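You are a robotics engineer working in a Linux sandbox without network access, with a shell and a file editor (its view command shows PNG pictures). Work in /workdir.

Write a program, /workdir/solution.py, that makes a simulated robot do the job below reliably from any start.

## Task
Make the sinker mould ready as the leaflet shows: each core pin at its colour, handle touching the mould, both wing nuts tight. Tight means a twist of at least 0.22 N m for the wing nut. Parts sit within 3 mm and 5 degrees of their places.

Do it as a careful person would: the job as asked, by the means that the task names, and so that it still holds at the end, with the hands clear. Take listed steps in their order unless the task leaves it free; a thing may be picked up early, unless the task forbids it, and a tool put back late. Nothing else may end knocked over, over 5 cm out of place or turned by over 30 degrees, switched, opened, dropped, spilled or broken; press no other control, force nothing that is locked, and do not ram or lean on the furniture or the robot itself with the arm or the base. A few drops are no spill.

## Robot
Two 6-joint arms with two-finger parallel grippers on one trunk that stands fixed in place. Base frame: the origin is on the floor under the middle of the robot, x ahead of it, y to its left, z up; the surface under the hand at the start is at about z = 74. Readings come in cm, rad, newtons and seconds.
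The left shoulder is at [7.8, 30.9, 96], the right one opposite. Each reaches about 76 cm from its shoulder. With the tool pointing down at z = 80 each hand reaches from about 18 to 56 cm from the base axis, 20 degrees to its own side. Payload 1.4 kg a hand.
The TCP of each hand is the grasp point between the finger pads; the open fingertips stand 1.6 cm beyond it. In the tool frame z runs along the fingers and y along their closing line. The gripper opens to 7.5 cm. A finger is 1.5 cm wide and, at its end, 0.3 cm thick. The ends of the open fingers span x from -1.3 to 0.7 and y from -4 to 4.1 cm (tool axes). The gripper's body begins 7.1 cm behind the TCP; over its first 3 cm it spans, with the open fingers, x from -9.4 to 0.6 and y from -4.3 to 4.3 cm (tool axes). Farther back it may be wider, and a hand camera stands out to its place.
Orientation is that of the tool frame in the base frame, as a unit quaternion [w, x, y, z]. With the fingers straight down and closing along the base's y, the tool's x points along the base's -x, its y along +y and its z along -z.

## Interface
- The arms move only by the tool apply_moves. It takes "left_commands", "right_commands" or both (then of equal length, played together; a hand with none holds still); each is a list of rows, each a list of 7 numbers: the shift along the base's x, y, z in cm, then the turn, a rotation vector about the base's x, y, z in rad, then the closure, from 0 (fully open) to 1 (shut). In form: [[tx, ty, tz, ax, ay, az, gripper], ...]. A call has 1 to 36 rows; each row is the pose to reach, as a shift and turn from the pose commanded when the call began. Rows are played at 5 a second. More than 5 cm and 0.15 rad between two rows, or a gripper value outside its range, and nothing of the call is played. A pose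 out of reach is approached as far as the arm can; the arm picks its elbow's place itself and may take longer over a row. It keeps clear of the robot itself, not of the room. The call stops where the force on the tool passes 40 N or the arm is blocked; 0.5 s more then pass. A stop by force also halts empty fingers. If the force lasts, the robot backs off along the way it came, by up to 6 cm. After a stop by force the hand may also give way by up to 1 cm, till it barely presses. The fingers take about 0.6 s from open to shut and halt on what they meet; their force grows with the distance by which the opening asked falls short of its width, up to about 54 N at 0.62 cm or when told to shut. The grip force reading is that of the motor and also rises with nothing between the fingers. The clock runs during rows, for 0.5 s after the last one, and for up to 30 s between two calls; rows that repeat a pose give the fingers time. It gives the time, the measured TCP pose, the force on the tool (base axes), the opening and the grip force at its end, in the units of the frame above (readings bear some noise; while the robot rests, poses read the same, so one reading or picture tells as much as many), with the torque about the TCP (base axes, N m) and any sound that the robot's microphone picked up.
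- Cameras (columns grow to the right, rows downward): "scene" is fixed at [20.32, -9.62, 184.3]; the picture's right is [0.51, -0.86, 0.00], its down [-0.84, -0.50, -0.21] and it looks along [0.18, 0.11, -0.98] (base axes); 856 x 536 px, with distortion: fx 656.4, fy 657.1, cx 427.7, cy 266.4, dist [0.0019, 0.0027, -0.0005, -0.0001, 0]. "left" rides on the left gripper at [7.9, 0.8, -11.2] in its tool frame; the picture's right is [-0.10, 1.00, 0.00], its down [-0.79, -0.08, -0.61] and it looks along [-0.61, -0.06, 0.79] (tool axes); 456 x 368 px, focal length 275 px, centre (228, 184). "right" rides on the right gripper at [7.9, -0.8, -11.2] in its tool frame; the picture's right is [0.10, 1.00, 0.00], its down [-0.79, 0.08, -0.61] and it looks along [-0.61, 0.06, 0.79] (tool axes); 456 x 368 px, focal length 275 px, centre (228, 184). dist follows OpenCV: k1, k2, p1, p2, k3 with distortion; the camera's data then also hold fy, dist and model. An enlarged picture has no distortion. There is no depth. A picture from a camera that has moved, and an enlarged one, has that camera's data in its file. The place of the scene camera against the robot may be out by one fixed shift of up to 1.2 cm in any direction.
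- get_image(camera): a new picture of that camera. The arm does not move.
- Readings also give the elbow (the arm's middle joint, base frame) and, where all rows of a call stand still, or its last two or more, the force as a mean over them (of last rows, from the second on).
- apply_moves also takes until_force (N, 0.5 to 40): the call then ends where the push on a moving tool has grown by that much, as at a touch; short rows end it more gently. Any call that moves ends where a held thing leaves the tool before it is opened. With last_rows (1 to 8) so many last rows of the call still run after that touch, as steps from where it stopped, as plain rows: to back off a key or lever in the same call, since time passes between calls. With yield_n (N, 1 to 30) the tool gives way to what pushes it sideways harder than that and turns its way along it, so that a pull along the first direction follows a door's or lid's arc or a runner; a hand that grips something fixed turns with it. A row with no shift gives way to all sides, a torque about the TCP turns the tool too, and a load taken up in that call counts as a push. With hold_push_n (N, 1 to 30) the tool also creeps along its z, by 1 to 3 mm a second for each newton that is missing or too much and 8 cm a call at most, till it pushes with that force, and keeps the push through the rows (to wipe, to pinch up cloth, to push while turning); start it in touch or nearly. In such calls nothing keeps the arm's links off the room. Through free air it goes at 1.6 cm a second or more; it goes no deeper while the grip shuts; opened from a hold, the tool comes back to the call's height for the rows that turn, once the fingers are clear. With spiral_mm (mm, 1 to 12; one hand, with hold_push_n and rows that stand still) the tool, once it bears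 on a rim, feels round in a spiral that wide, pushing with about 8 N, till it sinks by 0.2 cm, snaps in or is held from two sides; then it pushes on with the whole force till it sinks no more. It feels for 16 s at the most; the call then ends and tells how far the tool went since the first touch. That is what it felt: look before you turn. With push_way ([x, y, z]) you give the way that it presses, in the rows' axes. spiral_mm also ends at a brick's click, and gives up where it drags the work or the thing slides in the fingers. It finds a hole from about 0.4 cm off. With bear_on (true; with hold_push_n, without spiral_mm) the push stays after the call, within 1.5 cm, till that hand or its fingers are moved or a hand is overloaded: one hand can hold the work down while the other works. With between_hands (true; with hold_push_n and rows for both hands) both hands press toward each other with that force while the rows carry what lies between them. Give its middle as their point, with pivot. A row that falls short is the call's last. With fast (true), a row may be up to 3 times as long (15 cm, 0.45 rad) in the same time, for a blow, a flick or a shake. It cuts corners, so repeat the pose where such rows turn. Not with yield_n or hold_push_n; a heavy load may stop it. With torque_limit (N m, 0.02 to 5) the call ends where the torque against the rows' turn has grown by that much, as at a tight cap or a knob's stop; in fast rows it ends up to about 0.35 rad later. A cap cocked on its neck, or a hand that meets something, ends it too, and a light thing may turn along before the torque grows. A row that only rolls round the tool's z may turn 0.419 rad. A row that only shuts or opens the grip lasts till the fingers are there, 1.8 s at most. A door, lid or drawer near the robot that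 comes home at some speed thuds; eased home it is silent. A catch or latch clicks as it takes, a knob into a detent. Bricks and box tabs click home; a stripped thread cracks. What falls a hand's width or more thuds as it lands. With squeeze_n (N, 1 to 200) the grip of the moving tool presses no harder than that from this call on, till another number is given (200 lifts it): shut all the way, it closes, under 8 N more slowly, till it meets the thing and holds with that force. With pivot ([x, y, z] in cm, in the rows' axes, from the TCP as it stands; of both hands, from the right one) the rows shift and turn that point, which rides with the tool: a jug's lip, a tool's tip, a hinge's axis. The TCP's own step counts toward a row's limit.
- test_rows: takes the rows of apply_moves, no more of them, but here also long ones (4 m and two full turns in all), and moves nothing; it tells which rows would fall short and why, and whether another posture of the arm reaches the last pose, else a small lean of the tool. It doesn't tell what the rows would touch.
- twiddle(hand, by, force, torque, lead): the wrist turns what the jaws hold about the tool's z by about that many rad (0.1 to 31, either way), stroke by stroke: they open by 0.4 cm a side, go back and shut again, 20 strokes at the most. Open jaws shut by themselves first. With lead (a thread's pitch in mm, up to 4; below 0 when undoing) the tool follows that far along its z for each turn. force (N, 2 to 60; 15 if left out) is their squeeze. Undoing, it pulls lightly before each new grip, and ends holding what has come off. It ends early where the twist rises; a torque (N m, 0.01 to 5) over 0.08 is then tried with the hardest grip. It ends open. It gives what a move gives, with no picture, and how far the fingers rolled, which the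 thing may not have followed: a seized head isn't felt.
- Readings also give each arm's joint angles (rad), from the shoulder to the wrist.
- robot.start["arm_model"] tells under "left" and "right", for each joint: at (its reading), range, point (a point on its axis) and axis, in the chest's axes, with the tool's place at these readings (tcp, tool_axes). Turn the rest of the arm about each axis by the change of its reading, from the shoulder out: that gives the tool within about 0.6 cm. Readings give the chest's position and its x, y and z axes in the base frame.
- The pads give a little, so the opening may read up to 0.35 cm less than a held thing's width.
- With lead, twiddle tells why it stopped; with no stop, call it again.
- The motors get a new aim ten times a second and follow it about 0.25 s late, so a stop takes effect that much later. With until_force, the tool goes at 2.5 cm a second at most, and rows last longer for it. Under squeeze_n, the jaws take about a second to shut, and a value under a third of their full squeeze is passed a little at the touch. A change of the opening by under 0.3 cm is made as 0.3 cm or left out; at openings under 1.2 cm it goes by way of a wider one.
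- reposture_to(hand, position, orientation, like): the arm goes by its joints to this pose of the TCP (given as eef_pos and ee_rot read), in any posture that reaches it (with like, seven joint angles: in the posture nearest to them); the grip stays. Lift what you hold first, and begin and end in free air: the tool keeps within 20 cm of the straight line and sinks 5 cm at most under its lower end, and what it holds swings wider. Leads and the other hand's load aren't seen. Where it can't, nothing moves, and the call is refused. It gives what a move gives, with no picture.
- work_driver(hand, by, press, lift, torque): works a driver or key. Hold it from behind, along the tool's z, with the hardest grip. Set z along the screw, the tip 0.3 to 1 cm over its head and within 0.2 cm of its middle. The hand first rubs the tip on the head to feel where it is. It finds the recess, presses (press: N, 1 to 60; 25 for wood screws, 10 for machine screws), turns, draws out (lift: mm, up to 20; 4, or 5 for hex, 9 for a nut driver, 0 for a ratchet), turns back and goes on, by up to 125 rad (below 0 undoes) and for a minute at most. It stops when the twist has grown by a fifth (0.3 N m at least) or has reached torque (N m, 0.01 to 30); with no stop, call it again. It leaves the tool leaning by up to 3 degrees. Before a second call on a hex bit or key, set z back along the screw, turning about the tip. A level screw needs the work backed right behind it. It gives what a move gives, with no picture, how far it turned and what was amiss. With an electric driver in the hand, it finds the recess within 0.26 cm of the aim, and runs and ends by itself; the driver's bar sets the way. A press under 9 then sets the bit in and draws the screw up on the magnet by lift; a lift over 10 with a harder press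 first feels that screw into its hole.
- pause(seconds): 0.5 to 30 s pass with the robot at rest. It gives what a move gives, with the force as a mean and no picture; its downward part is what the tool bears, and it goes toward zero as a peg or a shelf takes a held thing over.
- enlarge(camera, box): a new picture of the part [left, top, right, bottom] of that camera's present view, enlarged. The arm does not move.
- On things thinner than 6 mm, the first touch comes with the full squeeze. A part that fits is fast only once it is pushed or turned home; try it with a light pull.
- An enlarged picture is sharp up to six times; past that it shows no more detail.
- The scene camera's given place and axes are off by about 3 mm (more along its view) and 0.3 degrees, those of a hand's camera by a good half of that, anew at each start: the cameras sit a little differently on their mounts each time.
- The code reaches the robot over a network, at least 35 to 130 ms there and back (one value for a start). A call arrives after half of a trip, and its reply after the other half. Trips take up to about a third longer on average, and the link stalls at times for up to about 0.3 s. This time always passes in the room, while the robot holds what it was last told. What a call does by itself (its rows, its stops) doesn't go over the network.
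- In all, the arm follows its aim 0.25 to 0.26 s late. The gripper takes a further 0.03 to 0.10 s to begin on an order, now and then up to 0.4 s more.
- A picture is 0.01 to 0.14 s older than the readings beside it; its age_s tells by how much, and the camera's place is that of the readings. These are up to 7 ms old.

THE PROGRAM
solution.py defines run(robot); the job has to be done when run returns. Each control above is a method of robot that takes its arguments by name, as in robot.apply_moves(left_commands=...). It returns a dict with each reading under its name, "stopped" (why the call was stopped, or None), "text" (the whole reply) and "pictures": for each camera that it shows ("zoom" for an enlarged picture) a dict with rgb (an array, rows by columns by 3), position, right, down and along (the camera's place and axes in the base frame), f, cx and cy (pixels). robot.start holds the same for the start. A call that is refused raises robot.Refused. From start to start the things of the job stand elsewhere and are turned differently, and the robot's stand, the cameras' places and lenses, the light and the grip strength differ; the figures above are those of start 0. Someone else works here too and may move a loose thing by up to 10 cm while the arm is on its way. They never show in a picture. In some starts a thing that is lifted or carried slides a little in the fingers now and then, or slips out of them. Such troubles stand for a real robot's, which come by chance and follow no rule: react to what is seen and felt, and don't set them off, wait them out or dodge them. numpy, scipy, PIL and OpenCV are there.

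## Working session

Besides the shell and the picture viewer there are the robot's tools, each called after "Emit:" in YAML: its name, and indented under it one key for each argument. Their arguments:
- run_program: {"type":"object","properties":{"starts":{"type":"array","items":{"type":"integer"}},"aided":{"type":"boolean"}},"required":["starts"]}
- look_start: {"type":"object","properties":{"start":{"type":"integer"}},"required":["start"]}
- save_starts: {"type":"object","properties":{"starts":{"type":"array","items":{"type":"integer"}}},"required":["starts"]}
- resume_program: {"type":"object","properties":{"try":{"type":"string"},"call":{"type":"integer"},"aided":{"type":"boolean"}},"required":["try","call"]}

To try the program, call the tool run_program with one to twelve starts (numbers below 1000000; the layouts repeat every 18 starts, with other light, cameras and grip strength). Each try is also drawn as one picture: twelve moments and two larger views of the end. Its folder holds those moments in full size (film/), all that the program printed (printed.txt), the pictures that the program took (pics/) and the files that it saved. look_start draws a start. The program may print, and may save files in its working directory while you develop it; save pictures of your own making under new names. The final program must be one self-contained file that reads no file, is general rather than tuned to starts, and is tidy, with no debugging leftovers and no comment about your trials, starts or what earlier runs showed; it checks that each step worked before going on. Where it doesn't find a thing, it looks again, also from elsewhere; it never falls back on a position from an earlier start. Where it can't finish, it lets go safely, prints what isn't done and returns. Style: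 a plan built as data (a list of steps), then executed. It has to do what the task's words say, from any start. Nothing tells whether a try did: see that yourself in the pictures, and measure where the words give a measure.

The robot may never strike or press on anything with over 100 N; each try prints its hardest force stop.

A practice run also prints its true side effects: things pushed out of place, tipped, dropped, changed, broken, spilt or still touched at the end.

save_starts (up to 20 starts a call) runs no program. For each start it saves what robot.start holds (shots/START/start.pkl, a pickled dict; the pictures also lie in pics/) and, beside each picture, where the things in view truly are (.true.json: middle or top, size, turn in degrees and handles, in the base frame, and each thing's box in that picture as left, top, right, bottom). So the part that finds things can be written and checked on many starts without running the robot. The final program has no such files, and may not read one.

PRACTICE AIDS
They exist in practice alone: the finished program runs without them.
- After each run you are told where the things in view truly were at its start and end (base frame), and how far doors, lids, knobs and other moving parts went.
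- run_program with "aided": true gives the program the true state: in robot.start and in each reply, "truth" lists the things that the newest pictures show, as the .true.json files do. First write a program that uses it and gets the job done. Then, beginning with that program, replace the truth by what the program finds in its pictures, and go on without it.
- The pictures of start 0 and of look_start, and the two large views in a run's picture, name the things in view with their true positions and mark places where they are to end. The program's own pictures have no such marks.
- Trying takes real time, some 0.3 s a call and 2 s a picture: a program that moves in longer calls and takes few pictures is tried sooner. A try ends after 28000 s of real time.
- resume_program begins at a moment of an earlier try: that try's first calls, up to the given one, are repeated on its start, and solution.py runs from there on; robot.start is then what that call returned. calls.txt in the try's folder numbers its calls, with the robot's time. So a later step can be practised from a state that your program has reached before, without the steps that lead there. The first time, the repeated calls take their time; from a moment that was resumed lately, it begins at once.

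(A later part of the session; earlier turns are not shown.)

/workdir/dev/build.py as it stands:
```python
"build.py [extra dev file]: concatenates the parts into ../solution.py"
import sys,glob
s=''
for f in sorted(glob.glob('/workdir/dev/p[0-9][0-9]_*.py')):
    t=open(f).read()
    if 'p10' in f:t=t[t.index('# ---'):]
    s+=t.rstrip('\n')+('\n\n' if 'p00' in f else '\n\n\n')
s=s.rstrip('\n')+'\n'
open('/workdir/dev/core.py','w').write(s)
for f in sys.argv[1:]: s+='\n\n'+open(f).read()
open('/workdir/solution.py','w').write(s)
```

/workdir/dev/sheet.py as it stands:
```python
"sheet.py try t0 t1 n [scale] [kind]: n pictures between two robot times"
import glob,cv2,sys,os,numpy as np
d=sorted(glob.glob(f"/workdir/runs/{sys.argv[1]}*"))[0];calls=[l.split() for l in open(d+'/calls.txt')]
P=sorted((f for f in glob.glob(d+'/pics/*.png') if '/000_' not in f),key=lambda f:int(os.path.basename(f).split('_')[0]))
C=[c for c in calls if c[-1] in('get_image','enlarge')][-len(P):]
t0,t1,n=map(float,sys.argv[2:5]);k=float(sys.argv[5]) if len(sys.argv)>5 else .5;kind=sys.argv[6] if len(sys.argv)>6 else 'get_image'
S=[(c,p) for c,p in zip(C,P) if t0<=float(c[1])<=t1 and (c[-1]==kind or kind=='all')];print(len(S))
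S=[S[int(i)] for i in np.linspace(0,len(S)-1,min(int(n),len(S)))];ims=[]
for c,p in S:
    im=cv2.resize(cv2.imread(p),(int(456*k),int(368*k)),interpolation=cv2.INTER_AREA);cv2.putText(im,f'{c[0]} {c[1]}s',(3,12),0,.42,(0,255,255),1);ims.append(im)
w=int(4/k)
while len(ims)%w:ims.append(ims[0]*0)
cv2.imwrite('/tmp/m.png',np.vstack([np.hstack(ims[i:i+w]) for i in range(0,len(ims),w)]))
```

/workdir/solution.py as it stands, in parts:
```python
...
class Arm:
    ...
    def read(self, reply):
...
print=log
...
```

Emit:
run_program:
  starts: [624,625,626,627,628,629,638,631,632,633,634,635]

```text
start 624: the program ran to its end; ended at 2280 s after 1711 calls; force stops 0; side effects: none; picture: runs/077_start624/film.png
truly, at the start (base frame, cm): sinker mould middle [55.6, -0.4, 77.1], turned -90.0 degrees; blue core pin middle [55.9, 33.2, 76.8], turned -86.0 degrees; red core pin middle [55.7, 36.8, 76.8], turned -86.0 degrees; yellow core pin middle [55.4, 40.4, 76.8], turned -86.0 degrees; red core pin middle [56.7, 22.4, 76.8], turned -86.0 degrees; blue core pin middle [56.2, 29.6, 76.8], turned -86.0 degrees; yellow core pin middle [56.4, 26.0, 76.8], turned -86.0 degrees; brass dowel middle [64.3, 36.0, 76.6], turned 94.0 degrees; brass dowel middle [65.5, -5.5, 75.4], turned 73.0 degrees; mould top middle [60.1, -34.1, 76.9], turned -86.0 degrees; thick washer middle [50.4, -24.8, 76.1], turned 94.0 degrees; thick washer middle [50.8, -29.8, 76.1], turned 94.0 degrees; wing nut middle [46.0, -36.3, 75.3], turned 19.0 degrees; wing nut middle [51.9, -39.6, 76.2], turned 70.0 degrees; clamp board middle [55.6, -34.4, 75.2], turned -86.0 degrees; pin board middle [57.3, 31.5, 75.5], turned -86.0 degrees
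truly, at the end (base frame, cm): sinker mould middle [54.7, -0.2, 77.1], turned -86.0 degrees; blue core pin middle [55.0, 7.3, 77.0], turned -86.0 degrees; red core pin middle [55.6, -1.7, 77.0], turned -85.0 degrees; yellow core pin middle [56.1, -7.7, 77.0], turned -86.0 degrees; red core pin middle [55.2, 4.3, 77.0], turned -86.0 degrees; blue core pin middle [55.9, -4.7, 77.0], turned -86.0 degrees; yellow core pin middle [55.4, 1.3, 77.0], turned -86.0 degrees; brass dowel middle [57.6, 9.8, 76.8], turned 53.0 degrees; brass dowel middle [59.1, -9.7, 76.8], turned 15.0 degrees; mould top middle [56.7, -0.1, 77.7], turned -86.0 degrees; thick washer middle [55.3, 11.2, 78.6], turned 140.0 degrees; thick washer middle [57.0, -11.5, 78.6], turned 140.0 degrees; wing nut middle [57.0, -11.5, 79.8], turned -43.0 degrees; wing nut middle [55.3, 11.3, 79.8], turned 32.0 degrees; clamp board middle [55.6, -34.4, 75.2], turned -86.0 degrees; pin board middle [57.3, 31.5, 75.5], turned -86.0 degrees
calls 1711 real 1355 s cpu 84
[1711 1355s] The mould is ready.

start 625: the program ran to its end; ended at 2527 s after 1942 calls; force stops 0; side effects: none; picture: runs/077_start625/film.png
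truly, at the start (base frame, cm): sinker mould middle [61.6, -11.3, 77.1], turned -88.0 degrees; blue core pin middle [59.8, 21.9, 76.8], turned -89.0 degrees; red core pin middle [59.7, 25.5, 76.8], turned -89.0 degrees; yellow core pin middle [59.6, 29.1, 76.8], turned -89.0 degrees; red core pin middle [60.0, 11.1, 76.8], turned -89.0 degrees; blue core pin middle [59.8, 18.3, 76.8], turned -89.0 degrees; yellow core pin middle [59.9, 14.7, 76.8], turned -89.0 degrees; brass dowel middle [68.2, 24.3, 76.6], turned 91.0 degrees; brass dowel middle [47.3, 14.0, 75.4], turned -101.0 degrees; mould top middle [65.7, -42.8, 76.9], turned -91.0 degrees; thick washer middle [56.9, -32.6, 76.1], turned 89.0 degrees; thick washer middle [56.8, -37.6, 76.1], turned 89.0 degrees; wing nut middle [48.8, -41.7, 75.0], turned -166.0 degrees; wing nut middle [52.8, -55.3, 76.2], turned -88.0 degrees; clamp board middle [61.2, -42.7, 75.2], turned -91.0 degrees; pin board middle [61.1, 20.1, 75.5], turned -89.0 degrees
truly, at the end (base frame, cm): sinker mould middle [60.2, -10.8, 77.1], turned -86.0 degrees; blue core pin middle [61.4, -15.2, 77.0], turned -86.0 degrees; red core pin middle [60.8, -6.2, 77.0], turned -86.0 degrees; yellow core pin middle [61.0, -9.2, 77.0], turned -86.0 degrees; red core pin middle [61.2, -12.2, 77.0], turned -86.0 degrees; blue core pin middle [60.6, -3.2, 77.0], turned -86.0 degrees; yellow core pin middle [61.6, -18.2, 77.0], turned -86.0 degrees; brass dowel middle [64.5, -20.3, 76.8], turned 37.0 degrees; brass dowel middle [63.3, -0.8, 76.8], turned -143.0 degrees; mould top middle [62.3, -10.6, 77.7], turned -86.0 degrees; thick washer middle [60.9, 0.6, 78.6], turned 125.0 degrees; thick washer middle [62.4, -22.1, 78.6], turned 94.0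 degrees; wing nut middle [61.0, 0.7, 79.8], turned -178.0 degrees; wing nut middle [62.4, -22.1, 79.8], turned -41.0 degrees; clamp board middle [59.9, -41.5, 75.2], turned -89.0 degrees
calls 1942 real 1496 s cpu 84
[1942 1496s] The mould is ready.

start 626: the program ran to its end; ended at 1920 s after 1439 calls; force stops 0; side effects: none; picture: runs/077_start626/film.png
truly, at the start (base frame, cm): sinker mould middle [48.4, -4.5, 77.1], turned -85.0 degrees; blue core pin middle [46.8, 25.4, 76.8], turned -89.0 degrees; red core pin middle [46.7, 29.0, 76.8], turned -89.0 degrees; yellow core pin middle [46.7, 32.6, 76.8], turned -89.0 degrees; red core pin middle [47.0, 14.6, 76.8], turned -89.0 degrees; blue core pin middle [46.9, 21.8, 76.8], turned -89.0 degrees; yellow core pin middle [46.9, 18.2, 76.8], turned -89.0 degrees; brass dowel middle [55.3, 27.8, 76.6], turned 91.0 degrees; brass dowel middle [37.2, 3.1, 75.4], turned 25.0 degrees; mould top middle [55.9, -36.1, 76.9], turned -89.0 degrees; thick washer middle [46.7, -26.3, 76.1], turned 91.0 degrees; thick washer middle [46.8, -31.3, 76.1], turned 91.0 degrees; wing nut middle [45.3, -35.9, 76.2], turned 48.0 degrees; wing nut middle [49.8, -50.6, 75.0], turned -167.0 degrees; pin board middle [48.1, 23.6, 75.5], turned -89.0 degrees; clamp board middle [51.4, -36.2, 75.2], turned -89.0 degrees
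truly, at the end (base frame, cm): sinker mould middle [46.0, -4.6, 77.1], turned -86.0 degrees; blue core pin middle [46.3, 3.0, 77.0], turned -86.0 degrees; red core pin middle [46.5, 0.0, 77.0], turned -86.0 degrees; yellow core pin middle [47.3, -12.0, 77.0], turned -86.0 degrees; red core pin middle [46.9, -6.0, 77.0], turned -86.0 degrees; blue core pin middle [47.1, -9.0, 77.0], turned -86.0 degrees; yellow core pin middle [46.7, -3.0, 77.0], turned -86.0 degrees; brass dowel middle [48.9, 5.5, 76.8], turned 105.0 degrees; brass dowel middle [50.4, -14.1, 76.8], turned -11.0 degrees; mould top middle [48.0, -4.3, 77.7], turned -86.0 degrees; thick washer middle [46.6, 6.9, 78.6], turned 139.0 degrees; thick washer middle [48.3, -15.9, 78.6], turned 48.0 degrees; wing nut middle [46.7, 6.9, 79.8], turned 17.0 degrees; wing nut middle [48.3, -15.8, 79.8], turned -53.0 degrees; clamp board middle [51.4, -36.2, 75.2], turned -89.0 degrees; pin board middle [48.1, 23.6, 75.5], turned -89.0 degrees
calls 1439 real 1179 s cpu 63
[1439 1179s] The mould is ready.

start 627: the program ran to its end; ended at 2184 s after 1617 calls; force stops 0; side effects: none; picture: runs/077_start627/film.png
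truly, at the start (base frame, cm): sinker mould middle [55.1, 1.3, 77.1], turned -92.0 degrees; blue core pin middle [54.6, 34.9, 76.8], turned -113.0 degrees; red core pin middle [56.0, 38.2, 76.8], turned -113.0 degrees; yellow core pin middle [57.4, 41.5, 76.8], turned -113.0 degrees; red core pin middle [50.3, 24.9, 76.8], turned -113.0 degrees; blue core pin middle [53.2, 31.6, 76.8], turned -113.0 degrees; yellow core pin middle [51.8, 28.3, 76.8], turned -113.0 degrees; brass dowel middle [63.3, 33.6, 76.6], turned 67.0 degrees; brass dowel middle [41.1, 14.3, 75.4], turned -88.0 degrees; mould top middle [63.5, -28.5, 76.9], turned -89.0 degrees; thick washer middle [54.3, -18.7, 76.1], turned 91.0 degrees; thick washer middle [54.4, -23.7, 76.1], turned 91.0 degrees; wing nut middle [47.9, -26.3, 74.9], turned 81.0 degrees; wing nut middle [51.7, -47.7, 75.0], turned 60.0 degrees; pin board middle [55.1, 32.7, 75.5], turned -113.0 degrees; clamp board middle [59.0, -28.6, 75.2], turned -89.0 degrees
truly, at the end (base frame, cm): sinker mould middle [52.8, 1.1, 77.1], turned -92.0 degrees; blue core pin middle [53.9, 8.6, 77.0], turned -92.0 degrees; red core pin middle [53.6, -0.4, 77.0], turned -92.0 degrees; yellow core pin middle [53.4, -6.4, 77.0], turned -92.0 degrees; red core pin middle [53.8, 5.6, 77.0], turned -92.0 degrees; blue core pin middle [53.5, -3.4, 77.0], turned -92.0 degrees; yellow core pin middle [53.7, 2.6, 77.0], turned -92.0 degrees; brass dowel middle [56.2, -8.8, 76.8], turned 10.0 degrees; mould top middle [54.9, 1.1, 77.7], turned -92.0 degrees; thick washer middle [54.6, 12.4, 78.6], turned 119.0 degrees; thick washer middle [53.9, -10.4, 78.6], turned 74.0 degrees; wing nut middle [53.9, -10.3, 79.8], turned 46.0 degrees;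 wing nut middle [54.6, 12.5, 79.8], turned 24.0 degrees; pin board middle [55.1, 32.7, 75.5], turned -113.0 degrees; clamp board middle [59.0, -28.6, 75.2], turned -89.0 degrees
calls 1617 real 1303 s cpu 73
[1617 1303s] The mould is ready.

start 628: the program ran to its end; ended at 2054 s after 1509 calls; force stops 0; side effects: none; picture: runs/077_start628/film.png
truly, at the start (base frame, cm): sinker mould middle [44.6, 1.4, 77.1], turned -93.0 degrees; blue core pin middle [46.7, 33.2, 76.8], turned -97.0 degrees; red core pin middle [47.1, 36.8, 76.8], turned -97.0 degrees; yellow core pin middle [47.5, 40.4, 76.8], turned -97.0 degrees; red core pin middle [45.4, 22.5, 76.8], turned -97.0 degrees; blue core pin middle [46.2, 29.6, 76.8], turned -97.0 degrees; yellow core pin middle [45.8, 26.1, 76.8], turned -97.0 degrees; brass dowel middle [57.0, -2.6, 75.4], turned 12.0 degrees; mould top middle [55.1, -34.9, 76.9], turned -109.0 degrees; thick washer middle [49.9, -22.5, 76.1], turned 71.0 degrees; thick washer middle [48.2, -27.2, 76.1], turned 71.0 degrees; wing nut middle [40.6, -29.1, 74.8], turned -104.0 degrees; wing nut middle [38.5, -37.2, 74.8], turned 87.0 degrees; pin board middle [47.7, 31.3, 75.5], turned -97.0 degrees; clamp board middle [50.9, -33.4, 75.2], turned -109.0 degrees
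truly, at the end (base frame, cm): sinker mould middle [44.6, 1.4, 77.1], turned -93.0 degrees; blue core pin middle [45.3, -3.2, 77.0], turned -93.0 degrees; red core pin middle [45.5, -0.2, 77.0], turned -93.0 degrees; yellow core pin middle [45.2, -6.2, 77.0], turned -93.0 degrees; red core pin middle [45.8, 5.8, 77.0], turned -93.0 degrees; blue core pin middle [45.9, 8.8, 77.0], turned -93.0 degrees; yellow core pin middle [45.6, 2.8, 77.0], turned -93.0 degrees; brass dowel middle [48.8, 10.9, 76.8], turned 121.0 degrees; brass dowel middle [47.9, -8.6, 76.8], turned 49.0 degrees; mould top middle [46.8, 1.3, 77.7], turned -93.0 degrees; thick washer middle [46.7, 12.6, 78.6], turned 101.0 degrees; thick washer middle [45.6, -10.1, 78.6], turned 27.0 degrees; wing nut middle [45.6, -10.1, 79.8], turned -43.0 degrees; wing nut middle [46.7, 12.7, 79.8], turned 120.0 degrees; pin board middle [47.7, 31.3, 75.5], turned -97.0 degrees; clamp board middle [50.9, -33.4, 75.2], turned -109.0 degrees
calls 1509 real 1203 s cpu 79
[1509 1203s] The mould is ready.

start 629: the program ran to its end; ended at 1908 s after 1434 calls; force stops 0; side effects: none; picture: runs/077_start629/film.png
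truly, at the start (base frame, cm): sinker mould middle [45.5, 6.0, 77.1], turned -92.0 degrees; blue core pin middle [49.9, 39.7, 76.8], turned -83.0 degrees; red core pin middle [49.5, 43.3, 76.8], turned -83.0 degrees; yellow core pin middle [49.1, 46.9, 76.8], turned -83.0 degrees; red core pin middle [51.3, 29.0, 76.8], turned -83.0 degrees; blue core pin middle [50.4, 36.2, 76.8], turned -83.0 degrees; yellow core pin middle [50.8, 32.6, 76.8], turned -83.0 degrees; brass dowel middle [58.1, 43.0, 76.6], turned 97.0 degrees; brass dowel middle [67.7, 31.2, 75.4], turned -142.0 degrees; mould top middle [53.6, -27.3, 76.9], turned -95.0 degrees; thick washer middle [45.4, -16.6, 76.1], turned 85.0 degrees; thick washer middle [45.0, -21.6, 76.1], turned 85.0 degrees; wing nut middle [39.1, -26.8, 75.0], turned 50.0 degrees; wing nut middle [38.1, -39.8, 74.9], turned -66.0 degrees; pin board middle [51.5, 38.1, 75.5], turned -83.0 degrees; clamp board middle [49.1, -27.0, 75.2], turned -95.0 degrees
truly, at the end (base frame, cm): sinker mould middle [45.5, 6.0, 77.1], turned -92.0 degrees; blue core pin middle [46.5, 13.5, 77.0], turned -92.0 degrees; red core pin middle [46.3, 4.5, 77.0], turned -92.0 degrees; yellow core pin middle [46.3, 7.5, 77.0], turned -91.0 degrees; red core pin middle [46.4, 10.5, 77.0], turned -91.0 degrees; blue core pin middle [46.2, 1.5, 77.0], turned -92.0 degrees; yellow core pin middle [46.1, -1.5, 77.0], turned -92.0 degrees; brass dowel middle [49.4, 15.7, 76.8], turned 100.0 degrees; brass dowel middle [48.9, -3.8, 76.8], turned -149.0 degrees; mould top middle [47.5, 6.0, 77.7], turned -92.0 degrees; thick washer middle [47.2, 17.4, 78.6], turned 116.0 degrees; thick washer middle [46.6, -5.4, 78.6], turned 88.0 degrees; wing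 nut middle [47.3, 17.4, 79.8], turned 34.0 degrees; wing nut middle [46.6, -5.4, 79.8], turned -150.0 degrees; pin board middle [51.4, 38.1, 75.5], turned -83.0 degrees; clamp board middle [49.2, -26.9, 75.2], turned -95.0 degrees
calls 1434 real 1150 s cpu 60
[1434 1150s] The mould is ready.

start 638: the program ran to its end; ended at 2360 s after 1675 calls; force stops 0; side effects: none; picture: runs/077_start638/film.png
truly, at the start (base frame, cm): sinker mould middle [54.5, 4.6, 77.1], turned -93.0 degrees; blue core pin middle [53.5, 39.2, 76.8], turned -88.0 degrees; red core pin middle [53.4, 42.8, 76.8], turned -88.0 degrees; yellow core pin middle [53.3, 46.4, 76.8], turned -88.0 degrees; red core pin middle [53.8, 28.4, 76.8], turned -88.0 degrees; blue core pin middle [53.6, 35.6, 76.8], turned -88.0 degrees; yellow core pin middle [53.7, 32.0, 76.8], turned -88.0 degrees; brass dowel middle [61.9, 41.6, 76.6], turned 92.0 degrees; brass dowel middle [64.6, 9.2, 75.4], turned -52.0 degrees; mould top middle [56.2, -27.7, 76.9], turned -65.0 degrees; thick washer middle [43.7, -22.5, 76.1], turned 115.0 degrees; thick washer middle [45.9, -27.0, 76.1], turned 115.0 degrees; wing nut middle [47.5, -32.9, 76.2], turned -54.0 degrees; wing nut middle [52.3, -47.2, 74.8], turned -170.0 degrees; pin board middle [54.8, 37.4, 75.5], turned -88.0 degrees; clamp board middle [52.1, -29.6, 75.2], turned -65.0 degrees
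truly, at the end (base frame, cm): sinker mould middle [52.2, 4.8, 77.1], turned -93.0 degrees; blue core pin middle [53.5, 12.2, 77.0], turned -93.0 degrees; red core pin middle [53.1, 3.3, 77.0], turned -93.0 degrees; yellow core pin middle [52.7, -2.7, 77.0], turned -93.0 degrees; red core pin middle [53.4, 9.3, 77.0], turned -93.0 degrees; blue core pin middle [52.9, 0.3, 77.0], turned -93.0 degrees; yellow core pin middle [53.2, 6.3, 77.0], turned -93.0 degrees; brass dowel middle [55.4, -5.1, 76.8], turned -82.0 degrees; mould top middle [54.4, 4.7, 77.7], turned -93.0 degrees; thick washer middle [54.3, 16.1, 78.6], turned 163.0 degrees; thick washer middle [53.1, -6.6, 78.6], turned -138.0 degrees; wing nut middle [54.4, 16.1, 79.8], turned 9.0 degrees; wing nut middle [53.1, -6.6, 79.8], turned 113.0 degrees; pin board middle [54.8, 37.4, 75.5], turned -88.0 degrees; clamp board middle [52.1, -29.6, 75.2], turned -65.0 degrees
calls 1675 real 1356 s cpu 96
[1675 1356s] The mould is ready.

start 631: the program ran to its end; ended at 2397 s after 1802 calls; force stops 0; side effects: none; picture: runs/077_start631/film.png
truly, at the start (base frame, cm): sinker mould middle [48.6, 6.0, 77.1], turned -89.0 degrees; blue core pin middle [50.8, 36.5, 76.8], turned -84.0 degrees; red core pin middle [50.4, 40.1, 76.8], turned -84.0 degrees; yellow core pin middle [50.1, 43.7, 76.8], turned -84.0 degrees; red core pin middle [51.9, 25.8, 76.8], turned -84.0 degrees; blue core pin middle [51.2, 33.0, 76.8], turned -84.0 degrees; yellow core pin middle [51.5, 29.4, 76.8], turned -84.0 degrees; brass dowel middle [59.0, 39.6, 76.6], turned 96.0 degrees; brass dowel middle [45.7, 52.2, 75.4], turned 143.0 degrees; mould top middle [58.4, -25.6, 76.9], turned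 -95.0 degrees; thick washer middle [50.3, -14.8, 76.1], turned 85.0 degrees; thick washer middle [49.9, -19.8, 76.1], turned 85.0 degrees; wing nut middle [36.2, -24.3, 75.0], turned -13.0 degrees; wing nut middle [46.3, -40.5, 74.8], turned -8.0 degrees; clamp board middle [53.9, -25.2, 75.2], turned -95.0 degrees; pin board middle [52.3, 34.9, 75.5], turned -84.0 degrees
truly, at the end (base frame, cm): sinker mould middle [46.5, 5.9, 77.1], turned -89.0 degrees; blue core pin middle [47.2, 13.4, 77.0], turned -89.0 degrees; red core pin middle [47.3, 10.4, 77.0], turned -89.0 degrees; yellow core pin middle [47.4, 7.5, 77.0], turned -89.0 degrees; red core pin middle [47.4, 4.5, 77.0], turned -89.0 degrees; blue core pin middle [47.5, 1.5, 77.0], turned -89.0 degrees; yellow core pin middle [47.5, -1.5, 77.0], turned -89.0 degrees; brass dowel middle [50.4, -3.8, 76.8], turned 35.0 degrees; brass dowel middle [50.0, 15.8, 76.8], turned 148.0 degrees; mould top middle [48.6, 6.0, 77.7], turned -89.0 degrees; thick washer middle [47.7, 17.4, 78.6], turned 120.0 degrees; thick washer middle [48.2, -5.5, 78.6], turned 77.0 degrees; wing nut middle [47.8, 17.4, 79.8], turned 13.0 degrees; wing nut middle [48.2, -5.4, 79.8], turned 134.0 degrees; pin board middle [52.3, 34.9, 75.5], turned -84.0 degrees; clamp board middle [53.9, -25.2, 75.2], turned -95.0 degrees
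calls 1802 real 1412 s cpu 87
[1802 1412s] The mould is ready.

start 632: the program ran to its end; ended at 1972 s after 1475 calls; force stops 0; side effects: none; picture: runs/077_start632/film.png
truly, at the start (base frame, cm): sinker mould middle [49.4, -6.0, 77.1], turned -94.0 degrees; blue core pin middle [50.8, 29.3, 76.8], turned -89.0 degrees; red core pin middle [50.7, 32.9, 76.8], turned -89.0 degrees; yellow core pin middle [50.6, 36.5, 76.8], turned -89.0 degrees; red core pin middle [51.0, 18.5, 76.8], turned -89.0 degrees; blue core pin middle [50.9, 25.7, 76.8], turned -89.0 degrees; yellow core pin middle [51.0, 22.1, 76.8], turned -89.0 degrees; brass dowel middle [59.2, 31.7, 76.6], turned 91.0 degrees; brass dowel middle [37.8, 8.3, 75.4], turned -82.0 degrees; mould top middle [53.6, -36.1, 76.9], turned -79.0 degrees; thick washer middle [42.8, -28.0, 76.1], turned 101.0 degrees; thick washer middle [43.8, -32.9, 76.1], turned 101.0 degrees; wing nut middle [45.1, -39.8, 76.2], turned -79.0 degrees; wing nut middle [41.7, -49.1, 75.3], turned 164.0 degrees; pin board middle [52.1, 27.5, 75.5], turned -89.0 degrees; clamp board middle [49.2, -36.9, 75.2], turned -79.0 degrees
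truly, at the end (base frame, cm): sinker mould middle [49.0, -5.8, 77.1], turned -94.0 degrees; blue core pin middle [49.6, -10.3, 77.0], turned -94.0 degrees; red core pin middle [49.8, -7.4, 77.0], turned -94.0 degrees; yellow core pin middle [50.0, -4.4, 77.0], turned -94.0 degrees; red core pin middle [50.2, -1.4, 77.0], turned -94.0 degrees; blue core pin middle [50.4, 1.6, 77.0], turned -94.0 degrees; yellow core pin middle [49.4, -13.4, 77.0], turned -94.0 degrees; brass dowel middle [52.0, -15.8, 76.8], turned 53.0 degrees; brass dowel middle [53.4, 3.7, 76.8], turned -60.0 degrees; mould top middle [51.1, -6.0, 77.7], turned -94.0 degrees; thick washer middle [51.3, 5.4, 78.6], turned 146.0 degrees; thick washer middle [49.7, -17.3, 78.6], turned 160.0 degrees; wing nut middle [51.3, 5.5, 79.8], turned 7.0 degrees; wing nut middle [49.7, -17.3, 79.8], turned -140.0 degrees; clamp board middle [49.2, -36.9, 75.2], turned -79.0 degrees; pin board middle [52.1, 27.5, 75.5], turned -89.0 degrees
calls 1475 real 1185 s cpu 61
[1475 1185s] The mould is ready.

start 633: the program ran to its end; ended at 1886 s after 1463 calls; force stops 0; side effects: none; picture: runs/077_start633/film.png
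truly, at the start (base frame, cm): sinker mould middle [44.0, -5.6, 77.1], turned -92.0 degrees; blue core pin middle [47.9, 30.2, 76.8], turned -95.0 degrees; red core pin middle [48.3, 33.8, 76.8], turned -95.0 degrees; yellow core pin middle [48.6, 37.4, 76.8], turned -95.0 degrees; red core pin middle [46.9, 19.5, 76.8], turned -95.0 degrees; blue core pin middle [47.6, 26.6, 76.8], turned -95.0 degrees; yellow core pin middle [47.3, 23.0, 76.8], turned -95.0 degrees; brass dowel middle [56.6, 31.6, 76.6], turned 85.0 degrees; brass dowel middle [60.7, 5.6, 75.4], turned 153.0 degrees; mould top middle [58.2, -38.5, 76.9], turned -99.0 degrees; thick washer middle [50.9, -27.2, 76.1], turned 81.0 degrees; thick washer middle [50.1, -32.1, 76.1], turned 81.0 degrees; wing nut middle [36.3, -36.3, 75.0], turned -153.0 degrees; wing nut middle [45.7, -51.4, 75.3], turned 81.0 degrees; clamp board middle [53.7, -37.8, 75.2], turned -99.0 degrees; pin board middle [49.1, 28.3, 75.5], turned -95.0 degrees
truly, at the end (base frame, cm): sinker mould middle [44.0, -5.7, 77.1], turned -92.0 degrees; blue core pin middle [44.8, -10.2, 77.0], turned -92.0 degrees; red core pin middle [44.9, -7.2, 77.0], turned -93.0 degrees; yellow core pin middle [44.6, -13.2, 77.0], turned -92.0 degrees; red core pin middle [45.1, -1.2, 77.0], turned -92.0 degrees; blue core pin middle [45.3, 1.8, 77.0], turned -92.0 degrees; yellow core pin middle [45.0, -4.2, 77.0], turned -92.0 degrees; brass dowel middle [47.3, -15.6, 76.8], turned 144.0 degrees; mould top middle [46.2, -5.8, 77.7], turned -92.0 degrees; thick washer middle [45.0, -17.1, 78.6], turned 58.0 degrees; thick washer middle [46.0, 5.7, 78.6], turned 116.0 degrees; wing nut middle [45.1, -17.1, 79.8], turned 177.0 degrees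; wing nut middle [46.0, 5.7, 79.8], turned -171.0 degrees; clamp board middle [53.7, -37.7, 75.2], turned -99.0 degrees; pin board middle [49.1, 28.3, 75.5], turned -95.0 degrees
calls 1463 real 1182 s cpu 62
[1463 1182s] The mould is ready.

start 634: the program ran to its end; ended at 1994 s after 1420 calls; force stops 0; side effects: none; picture: runs/077_start634/film.png
truly, at the start (base frame, cm): sinker mould middle [44.4, -5.5, 77.1], turned -99.0 degrees; blue core pin middle [46.9, 25.6, 76.8], turned -87.0 degrees; red core pin middle [46.7, 29.2, 76.8], turned -87.0 degrees; yellow core pin middle [46.5, 32.8, 76.8], turned -87.0 degrees; red core pin middle [47.5, 14.8, 76.8], turned -87.0 degrees; blue core pin middle [47.1, 22.0, 76.8], turned -87.0 degrees; yellow core pin middle [47.3, 18.4, 76.8], turned -87.0 degrees; brass dowel middle [55.3, 28.3, 76.6], turned 93.0 degrees; brass dowel middle [40.8, 12.1, 76.6], turned -24.0 degrees; mould top middle [57.9, -39.8, 76.9], turned -93.0 degrees; thick washer middle [49.5, -29.2, 76.1], turned 87.0 degrees; thick washer middle [49.2, -34.2, 76.1], turned 87.0 degrees; wing nut middle [39.5, -38.7, 75.0], turned 76.0 degrees; wing nut middle [50.1, -49.3, 76.2], turned 41.0 degrees; pin board middle [48.3, 23.9, 75.5], turned -87.0 degrees; clamp board middle [53.4, -39.5, 75.2], turned -93.0 degrees
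truly, at the end (base frame, cm): sinker mould middle [44.4, -5.5, 77.1], turned -99.0 degrees; blue core pin middle [44.6, -10.0, 77.0], turned -99.0 degrees; red core pin middle [45.1, -7.1, 77.0], turned -99.0 degrees; yellow core pin middle [44.2, -13.0, 77.0], turned -98.0 degrees; red core pin middle [46.0, -1.1, 77.0], turned -99.0 degrees; blue core pin middle [46.4, 1.8, 77.0], turned -99.0 degrees; yellow core pin middle [45.5, -4.1, 77.0], turned -99.0 degrees; brass dowel middle [46.6, -15.7, 76.8], turned -20.0 degrees; mould top middle [46.6, -5.8, 77.7], turned -99.0 degrees; thick washer middle [47.6, 5.5, 78.6], turned 111.0 degrees; thick washer middle [44.1, -16.9, 78.6], turned 96.0 degrees; wing nut middle [44.2, -17.0, 79.8], turned 171.0 degrees; wing nut middle [47.6, 5.6, 79.8], turned 4.0 degrees; clamp board middle [53.4, -39.5, 75.2], turned -93.0 degrees; pin board middle [48.3, 23.9, 75.5], turned -87.0 degrees
calls 1420 real 1184 s cpu 61
[1420 1184s] The mould is ready.

start 635: the program ran to its end; ended at 1924 s after 1463 calls; force stops 0; side effects: none; picture: runs/077_start635/film.png
truly, at the start (base frame, cm): sinker mould middle [46.5, -5.6, 77.1], turned -93.0 degrees; blue core pin middle [45.8, 29.0, 76.8], turned -88.0 degrees; red core pin middle [45.7, 32.6, 76.8], turned -88.0 degrees; yellow core pin middle [45.6, 36.2, 76.8], turned -88.0 degrees; red core pin middle [46.2, 18.2, 76.8], turned -88.0 degrees; blue core pin middle [45.9, 25.4, 76.8], turned -88.0 degrees; yellow core pin middle [46.0, 21.8, 76.8], turned -88.0 degrees; brass dowel middle [54.2, 31.5, 76.6], turned 92.0 degrees; brass dowel middle [38.2, 35.6, 76.6], turned -79.0 degrees; mould top middle [54.7, -35.9, 76.9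], turned -90.0 degrees; thick washer middle [45.8, -25.8, 76.1], turned 90.0 degrees; thick washer middle [45.8, -30.8, 76.1], turned 90.0 degrees; wing nut middle [39.8, -38.6, 75.0], turned 47.0 degrees; wing nut middle [37.4, -47.9, 75.0], turned -33.0 degrees; pin board middle [47.2, 27.3, 75.5], turned -88.0 degrees; clamp board middle [50.2, -35.9, 75.2], turned -90.0 degrees
truly, at the end (base frame, cm): sinker mould middle [44.2, -5.5, 77.1], turned -95.0 degrees; blue core pin middle [45.7, 1.9, 77.0], turned -95.0 degrees; red core pin middle [45.0, -7.1, 77.0], turned -94.0 degrees; yellow core pin middle [44.5, -13.1, 77.0], turned -95.0 degrees; red core pin middle [45.4, -1.1, 77.0], turned -95.0 degrees; blue core pin middle [44.7, -10.1, 77.0], turned -95.0 degrees; yellow core pin middle [45.2, -4.1, 77.0], turned -95.0 degrees; brass dowel middle [48.7, 4.0, 76.8], turned 97.0 degrees; brass dowel middle [47.1, -15.6, 76.8], turned -151.0 degrees; mould top middle [46.3, -5.7, 77.7], turned -95.0 degrees; thick washer middle [44.7, -17.0, 78.6], turned 131.0 degrees; wing nut middle [44.8, -17.0, 79.8], turned 3.0 degrees; clamp board middle [50.2, -35.9, 75.2], turned -90.0 degrees; pin board middle [47.2, 27.3, 75.5], turned -88.0 degrees
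calls 1463 real 1164 s cpu 62
[1463 1164s] The mould is ready.
```

```bash
cd /workdir/dev; python build.py; cp ../solution.py good_077.py; for d in ../runs/077_*; do echo "== $(basename $d) $(grep -E '< regrip' $d/log.txt | awk '{print $5}' | sort | uniq -c | tr -s ' \n' ' ') setdowns $(grep -c '< set_down' $d/log.txt)"; grep -E "^\[[0-9]+ [0-9]+s\] ([a-z][a-z0-9 ]+: |  ! )" $d/log.txt | grep -v -E "tip in|pushed to|torque|stops so far: [0-9]+, the hardest at [0-9]+ N *$" | cut -c1-170; done
```

```text
== 077_start624  1 top  setdowns 1
[684 462s]   ! apply_moves stopped in row 8 (right hand): the held thing left the tool; the commanded pose is now the measured one
[684 462s] top on the mould: stopped in row 8 (right hand): the held thing left the tool; the commanded pose is now the measured one
[1024 734s] right nut on its stud: there is no room for the fingers at the nut
== 077_start625  2 top  setdowns 1
[431 344s] blue pin in groove 1: the blue pin is not where it was
[444 353s] blue pin in groove 1: the blue pin is not where it was
[479 372s] blue pin in groove 1: the blue pin is not where it was
[737 510s] blue pin in groove 5: the blue pin is not where it was
== 077_start626  setdowns 1
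== 077_start627  1 top  setdowns 1
[924 649s] right nut on its stud: the nut is not where it was
== 077_start628  setdowns 3
== 077_start629  1 top  setdowns 1
== 077_start631  1 top  setdowns 2
== 077_start632  1 top  setdowns 0
== 077_start633  1 top  setdowns 0
== 077_start634  1 red 1 top  setdowns 0
== 077_start635  1 top  setdowns 0
[1362 1107s]   ! apply_moves stopped in row 4 (right hand): the arm was blocked (hand on something outside); the commanded pose is now the measured one
== 077_start638  setdowns 4
[966 744s] right nut on its stud: the fingers closed to 0.0 cm on the nut
```

```bash
cd /workdir/dev; N=70 W=170 ./L 077_start625 405 560 "  (fix)|> pick|UNSETT"; python sheet.py 077_start625 560 720 32 0.5 all; sed -n '425p;480p' ../runs/077_start625/calls.txt
```

```text
[407 330s]   sight q 0.66 n 32 [-0.03  0.01  0.04] [-0.5 -0.5 -0.7] sd [0.12 0.02 0.22]
[407 330s]   sight q 0.57 n 23 [-0.17  0.    0.08] [-0.1 -6.5 -0.3] sd [0.16 0.02 0.28]
[407 330s] < engage [9.67 1.53 0.58] z-axis [0.   0.01 1.  ] F [-1.9  0.9  2. ] [] 
[413 332s]   sight q 0.98 n 77 [ 0.03  0.04 -0.  ] [ 0.3 -0.2  0. ] sd [0.05 0.05 0.05]
[413 332s]   sight q 1.00 n 79 [ 0.03  0.04 -0.  ] [ 0.2 -0.3 -0. ] sd [0.05 0.05 0.05]
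[413 332s] < miss dowel [-0.03  0.04 -0.  ][ 0.3  0.2 -0. ] [] 
[413 332s] CHECKPOINT before mould within reach for the pins
[413 332s] CHECKPOINT before blue pin in groove 1
[413 332s] < plan_route blue pin [55.7 19.4 76.8] tilt 89 yaw -88 left cost 1.1 lean 16 w 1.4 open 3.8 rel 2.8 goal lean 0 goal lean 15 stop None 
[416 335s]   sight q 0.27 n 24 [-0.02 -0.4   0.03] [ 0.1 -0.1 -0.1] sd [0.13 0.02 0.12]
[416 335s]   sight q 0.58 n 53 [ 0.98 -0.33  0.66] [-0.8 -3.4  0.7] sd [0.29 0.02 0.27]
[422 337s]   sight q 0.59 n 50 [ 0.16  0.05 -0.14] [ 0.2 -0.4  0.3] sd [0.29 0.02 0.25]
[422 337s]   sight q 0.61 n 52 [ 0.28  0.05 -0.19] [ 0.3 -0.5  0.3] sd [0.37 0.02 0.32]
[425 339s]   sight q 0.46 n 37 [ 0.14 -0.11 -0.09] [-0.4 -0.2 -0.1] sd [0.31 0.02 0.22]
[425 339s]   sight q 0.52 n 42 [ 0.26 -0.12 -0.22] [-0.5 -0.8  0.1] sd [0.4  0.02 0.29]
[431 344s] recognise [56.83 19.09 77.22] -> ('blue pin', array([58.45, 19.18, 77.22]), 90, 93) cpu 2.2
[431 344s] < refind None 
[431 344s] X pick Astray('the blue pin is not where it was')
[431 344s] blue pin in groove 1: the blue pin is not where it was
[435 346s] < recover None 
[435 346s] CHECKPOINT before blue pin in groove 1
[435 346s] < plan_route blue pin [55.5 22.9 76.8] tilt 89 yaw -88 left cost 1.1 lean 16 w 1.4 open 3.8 rel 2.8 goal lean 0 goal lean 15 stop None 
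[438 348s]   sight q 0.26 n 24 [ 0.14 -0.13  0.06] [ 0.  -0.4  0.1] sd [0.12 0.02 0.12]
[438 348s]   sight q 0.49 n 44 [ 1.01 -0.04  0.79] [ 0.3 -1.6  0.2] sd [0.31 0.02 0.28]
[440 350s] SURPRISE slice(51, 54, None) [1.99 1.99 0.02]
[444 353s] recognise [55.53 22.95 76.82] -> ('blue pin', array([57.96, 22.89, 75.79]), 89, 92) cpu 1.9
[444 353s] < refind None 
[444 353s] X pick Astray('the blue pin is not where it was')
[444 353s] blue pin in groove 1: the blue pin is not where it was
[448 354s] < recover None 
[450 356s] SURPRISE slice(48, 51, None) [1.6  1.6  0.02]
[456 360s] < check_fixtures [ 46.89 -11.21] -88.3 [] 
[456 360s] CHECKPOINT before blue pin in groove 1
[456 360s] < plan_route blue pin [59.4 19.1 77.2] tilt 90 yaw 92 left cost 1.7 lean 24 w 1.4 open 3.8 rel 2.8 goal lean 0 goal lean 24 stop None 
[461 363s]   sight q 0.24 n 21 [ 0.12  0.17 -0.11] [-0.   0.2 -0.1] sd [0.14 0.02 0.13]
[461 363s]   sight q 0.64 n 62 [-1.39  0.17 -1.15] [-0.2  1.8 -0.8] sd [0.24 0.02 0.3 ]
[470 367s]   sight q 0.63 n 46 [-0.18 -0.18 -0.17] [ 0.4 -1.   0.2] sd [0.12 0.01 0.1 ]
[470 367s]   sight q 0.62 n 43 [-0.21 -0.2  -0.21] [-0.1  0.6  0. ] sd [0.3  0.02 0.26]
[473 368s]   sight q 0.46 n 28 [ 0.01 -0.02  0.02] [0.  0.1 0.1] sd [0.1  0.02 0.08]
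[473 368s]   sight q 0.50 n 28 [ 0.04 -0.07 -0.13] [ 0.1 -0.6  0.6] sd [0.31 0.02 0.23]
[479 372s] recognise [57.24 18.95 75.85] -> ('blue pin', array([56.07, 19.01, 76.73]), 89, 93) cpu 1.6
[479 372s] < refind None 
[479 372s] X pick Astray('the blue pin is not where it was')
[479 372s] blue pin in groove 1: the blue pin is not where it was
[483 374s] < recover None 
[483 374s] CHECKPOINT before blue pin in groove 1
[483 375s] < plan_route blue pin [56.1 19.  76.7] tilt 89 yaw 93 left cost 1.7 lean 25 w 1.4 open 3.8 rel 2.8 goal lean 0 goal lean 23 stop None 
[486 376s]   sight q 0.90 n 75 [-0.03  0.06  0.06] [-0.1  0.1 -0.3] sd [0.08 0.01 0.07]
[489 377s]   sight q 0.80 n 60 [ 0.01 -0.01 -0.04] [ 0.1 -0.1 -0. ] sd [0.09 0.01 0.07]
[492 378s]   sight q 0.64 n 44 [ 0.02 -0.01 -0.01] [ 0.1 -0.2 -0.1] sd [0.1  0.02 0.07]
[492 378s]   sight q 0.66 n 45 [ 0.16 -0.03 -0.1 ] [ 0.2 -1.2 -0. ] sd [0.31 0.04 0.2 ]
[498 381s]   sight q 0.76 n 41 [-0.01 -0.04 -0.02] [-0.1 -0.1 -0.2] sd [0.05 0.01 0.07]
[498 381s]   sight q 0.76 n 41 [ 0.02 -0.04 -0.06] [-0.1 -0.1 -0.2] sd [0.15 0.02 0.23]
[498 381s] < pick w 1.36 held [-0.97 -0.04  1.79] vs plan [-0.   -0.04 -0.01 -0.   -0.01 -0.  ] 
[502 384s]   sight q 0.80 n 43 [0.01 0.01 0.01] [-0.   0.7  0.1] sd [0.05 0.01 0.07]
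[502 384s]   sight q 0.89 n 47 [-0.02  0.01  0.13] [-0.2  0.4  0.2] sd [0.15 0.02 0.22]
[507 386s]   sight q 0.81 n 43 [-0.03 -0.    0.03] [-0.1  0.3  0.1] sd [0.14 0.02 0.22]
[507 386s]   sight q 0.63 n 32 [-0.09  0.   -0.05] [0.  1.8 0.1] sd [0.2  0.02 0.3 ]
[514 389s]   sight q 0.79 n 42 [-0.03  0.    0.04] [-0.1  0.1  0. ] sd [0.13 0.02 0.21]
[514 389s]   sight q 0.63 n 32 [-0.08  0.01 -0.01] [-0.1  1.3  0.1] sd [0.2  0.02 0.3 ]
[519 391s]   sight q 0.77 n 40 [-0.02 -0.    0.03] [-0.1  0.1  0.1] sd [0.13 0.02 0.2 ]
[519 391s]   sight q 0.63 n 32 [-0.07  0.   -0.05] [-0.   1.3  0.1] sd [0.2  0.02 0.29]
[519 391s] < align [-7.37 -3.12  0.49] z-axis [ 0.    1.   -0.02] F [-1.   0.   0.6] [] 
[524 396s]   sight q 0.57 n 16 [-0.01  0.    0.01] [-0.   0.1  0.1] sd [0.13 0.02 0.2 ]
[524 396s]   sight q 0.43 n 12 [0.13 0.   0.04] [0.1 6.2 0.4] sd [0.21 0.03 0.3 ]
[528 398s]   sight q 0.45 n 14 [-0.01  0.   -0.  ] [-0.   0.1  0.1] sd [0.12 0.02 0.19]
[528 398s]   sight q 0.39 n 12 [-0.03  0.   -0.07] [ 0.   0.8 -0. ] sd [0.2  0.03 0.29]
[534 401s]   sight q 1.00 n 69 [-0.01  0.03 -0.01] [-0.3 -0.1 -0.3] sd [0.1  0.01 0.09]
[534 401s]   sight q 1.00 n 69 [-0.01  0.03 -0.01] [-0.2 -0.1 -0.3] sd [0.1  0.01 0.09]
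[534 401s] < miss blue pin [-0.03 -0.01 -0.01][ 0.1 -0.3 -0.3] [] 
70
425 546.6 s enlarge
480 620.5 s apply_moves
```

```bash
cd /workdir/dev; N=90 W=150 ./L 077_start625 0 460 "  (fix|sight)|> pick|UNSETT|tip in|< align|< miss"; python sheet.py 077_start625 520 620 24 0.5 all
```

```text
[15 16s] < locate True cpu 5
[25 44s] < locate True cpu 4
[35 51s] < find_leaflet [ 0.01 14.86 -2.73] -6 
[53 85s] < locate True cpu 5
[93 121s] recognise [46.54 13.43 73.97] -> ('dowel', array([46.12, 15.24, 75.42]), 1, -6) cpu 3.8
[105 140s] recognise [ 50.61 -39.74  73.97] -> ('nut', array([ 48.88, -40.47,  74.54]), 2, 15) cpu 2.9
[111 156s] recognise [ 52.79 -54.11  74.98] -> ('nut', array([ 53.26, -53.97,  75.8 ]), 1, -86) cpu 2.8
[111 156s] < take_stock ['blue', 'red', 'yellow', 'red', 'blue', 'yellow']
   top [ 65.7 -41.1  76.9] tilt 0 yaw -90
   washer [ 56.8 -31.2  76.1] tilt 0 yaw -90
   washer [ 56.8 -36.2  76.1] tilt 0 yaw -90
   dowel [66.9 25.9 76.6] tilt 0 yaw -88
   dowel [46.1 15.2 75.4] tilt 1 yaw -6
   nut [ 48.9 -40.5  74.5] tilt 2 yaw 15
   nut [ 53.3 -54.   75.8] tilt 1 yaw -86 cpu 26
[111 156s] CHECKPOINT before mould within reach for the dowels
[130 168s] SURPRISE slice(48, 51, None) [0.8  0.8  0.07]
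[130 168s] < drag left mould [-11.4  -0.6   2.6] [-5.99 -0.38 -0.  ] play 0.0 lean 46 -> [60.05 -9.27] -73 F [ 1.   1.2 -0.2] 
[136 172s] < check_fixtures [60.16 -8.93] -75.4 [] 
[159 186s] SURPRISE slice(48, 51, None) [0.8  0.8  0.07]
[159 186s] < drag right mould [11.4 -0.6  2.6] [-10.32  -0.65  -0.  ] play 0.0 lean 31 -> [ 55.07 -10.3 ] -99 F [ 1.4 -0.9 -0.1] 
[165 190s] < check_fixtures [ 54.6  -10.58] -96.4 [] 
[191 206s] SURPRISE slice(48, 51, None) [0.8  0.8  0.07]
[191 206s] < drag left mould [-11.4  -0.6   2.6] [-9.94 -0.63 -0.  ] play 0.0 lean 30 -> [49.5  -9.84] -73 F [0.4 2.5 0.1] 
[197 208s] < check_fixtures [49.25 -9.76] -76.2 [] 
[213 221s] SURPRISE slice(48, 51, None) [0.8  0.8  0.07]
[213 221s] < drag right mould [11.4 -0.6  2.6] [-5.28 -0.33 -0.  ] play 0.0 lean 5 -> [ 46.52 -10.32] -89 F [-0.2 -0.9 -0.5] 
[219 224s] < check_fixtures [ 46.33 -10.43] -87.4 [] 
[219 224s] CHECKPOINT before left dowel in its hole
[219 225s] < plan_route dowel [46.1 15.1 75.4] tilt 1 yaw -6 left cost 0.5 lean 16 w 1.0 open 3.4 rel 2.4 goal lean 0 goal lean 17 stop None 
[239 235s] < pick w 0.84 held [ 0.3  -0.02  1.78] vs plan [ 0.02 -0.02 -0.07 -0.    0.01  0.  ] 
[266 252s] < engage [-9.8   1.58  0.41] z-axis [0.01 0.01 1.  ] F [-7.7  4.6  2.6] [] 
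[272 254s] CHECKPOINT before right dowel in its hole
[272 256s] < plan_route dowel [66.9 25.9 76.6] tilt 0 yaw -88 left cost 6.7 lean 42 w 1.0 open 3.4 rel 2.4 goal lean 0 goal lean 42 stop None 
[296 267s] < pick w 0.84 held [ 0.75 -0.02  1.9 ] vs plan [ 0.06 -0.02  0.17 -0.   -0.01 -0.01] 
[356 303s] SURPRISE slice(48, 51, None) [0.78 0.78 0.01]
[357 303s] < touched sunk 0.19 [9.3  1.27 1.39] z-axis [0.04 0.01 1.  ] F [ 5.  -7.6  4.8] [] 
[407 330s] < engage [9.67 1.53 0.58] z-axis [0.   0.01 1.  ] F [-1.9  0.9  2. ] [] 
[413 332s] CHECKPOINT before mould within reach for the pins
[413 332s] CHECKPOINT before blue pin in groove 1
[413 332s] < plan_route blue pin [55.7 19.4 76.8] tilt 89 yaw -88 left cost 1.1 lean 16 w 1.4 open 3.8 rel 2.8 goal lean 0 goal lean 15 stop None 
[431 344s] recognise [56.83 19.09 77.22] -> ('blue pin', array([58.45, 19.18, 77.22]), 90, 93) cpu 2.2
[431 344s] < refind None 
[431 344s] X pick Astray('the blue pin is not where it was')
[431 344s] blue pin in groove 1: the blue pin is not where it was
[435 346s] < recover None 
[435 346s] CHECKPOINT before blue pin in groove 1
[435 346s] < plan_route blue pin [55.5 22.9 76.8] tilt 89 yaw -88 left cost 1.1 lean 16 w 1.4 open 3.8 rel 2.8 goal lean 0 goal lean 15 stop None 
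[440 350s] SURPRISE slice(51, 54, None) [1.99 1.99 0.02]
[444 353s] recognise [55.53 22.95 76.82] -> ('blue pin', array([57.96, 22.89, 75.79]), 89, 92) cpu 1.9
[444 353s] < refind None 
[444 353s] X pick Astray('the blue pin is not where it was')
[444 353s] blue pin in groove 1: the blue pin is not where it was
[448 354s] < recover None 
[450 356s] SURPRISE slice(48, 51, None) [1.6  1.6  0.02]
[456 360s] < check_fixtures [ 46.89 -11.21] -88.3 [] 
[456 360s] CHECKPOINT before blue pin in groove 1
[456 360s] < plan_route blue pin [59.4 19.1 77.2] tilt 90 yaw 92 left cost 1.7 lean 24 w 1.4 open 3.8 rel 2.8 goal lean 0 goal lean 24 stop None 
34
```

View /tmp/m.png

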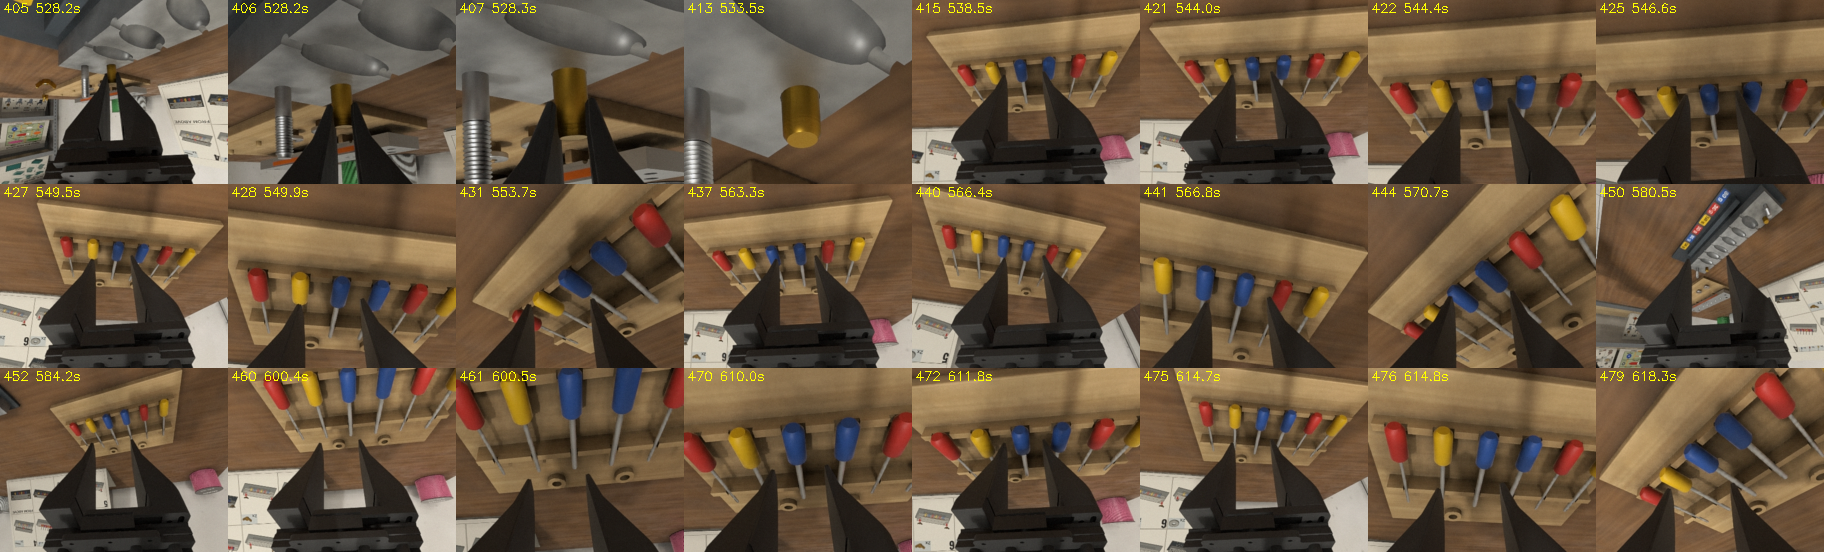

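```bash
cd /workdir; cmp solution.py dev/good_077.py && echo clean; python -m pyflakes solution.py 2>&1 | head; grep -n -i -E "truth|pickle|open\(|imwrite|debug|trial|start [0-9]|run [0-9]|todo|log\(" solution.py | head; grep -n "print(" solution.py; awk 'length>150' solution.py | wc -l; sed -n 1,40p solution.py; python - <<'E'
import ast,re
s=open('/workdir/solution.py').read();t=ast.parse(s)
names=[n.name for n in ast.walk(t) if isinstance(n,(ast.FunctionDef,ast.ClassDef))]+[x.id for n in t.body if isinstance(n,ast.Assign) for g in n.targets for x in ast.walk(g) if isinstance(x,ast.Name)]
print('unused:',[n for n in names if len(re.findall(r'\b'+n+r'\b',s))<2])
E
```

```text
clean
python3.13: No module named pyflakes
931:    r, g, b = np.moveaxis(np.log(np.asarray(rgb, np.float32) + 12), -1, 0)
2345:                print('sliding the %s: %s' % (fixture.name, trouble))
2644:                print('%s: %s' % (title, trouble))
2685:            print('looking over the bench: %s' % trouble)
2693:    print('Not done: ' + '; '.join(undone) if undone else 'The mould is ready.')
0
"""Makes the sinker mould ready as its leaflet shows: dowels, core pins, top, washers, wing nuts.

The hand cameras fit models of the things to their edges. The same fits correct the arms' joint readings, and
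friction in the joints is met with short pulses. Lengths are in cm, angles in rad unless marked."""

import contextlib
import copy
import functools
import itertools
import math
from collections import Counter, namedtuple

import cv2
import numpy as np
from scipy.spatial import ConvexHull
from scipy.spatial.transform import Rotation

# ---------------------------------------------------------------- geometry

EX, EY, EZ = np.eye(3)
rad, deg = math.radians, math.degrees


def vec(*a):
    return np.array(a, float)


def norm(v):
    return float(np.linalg.norm(v))


def unit(v):
    v = np.asarray(v, float)
    return v / np.maximum(np.linalg.norm(v, axis=-1, keepdims=True), 1e-12)


def rot(v):
    """Rotation matrix of a rotation vector."""
    return cv2.Rodrigues(np.asarray(v, float))[0]

unused: []
```

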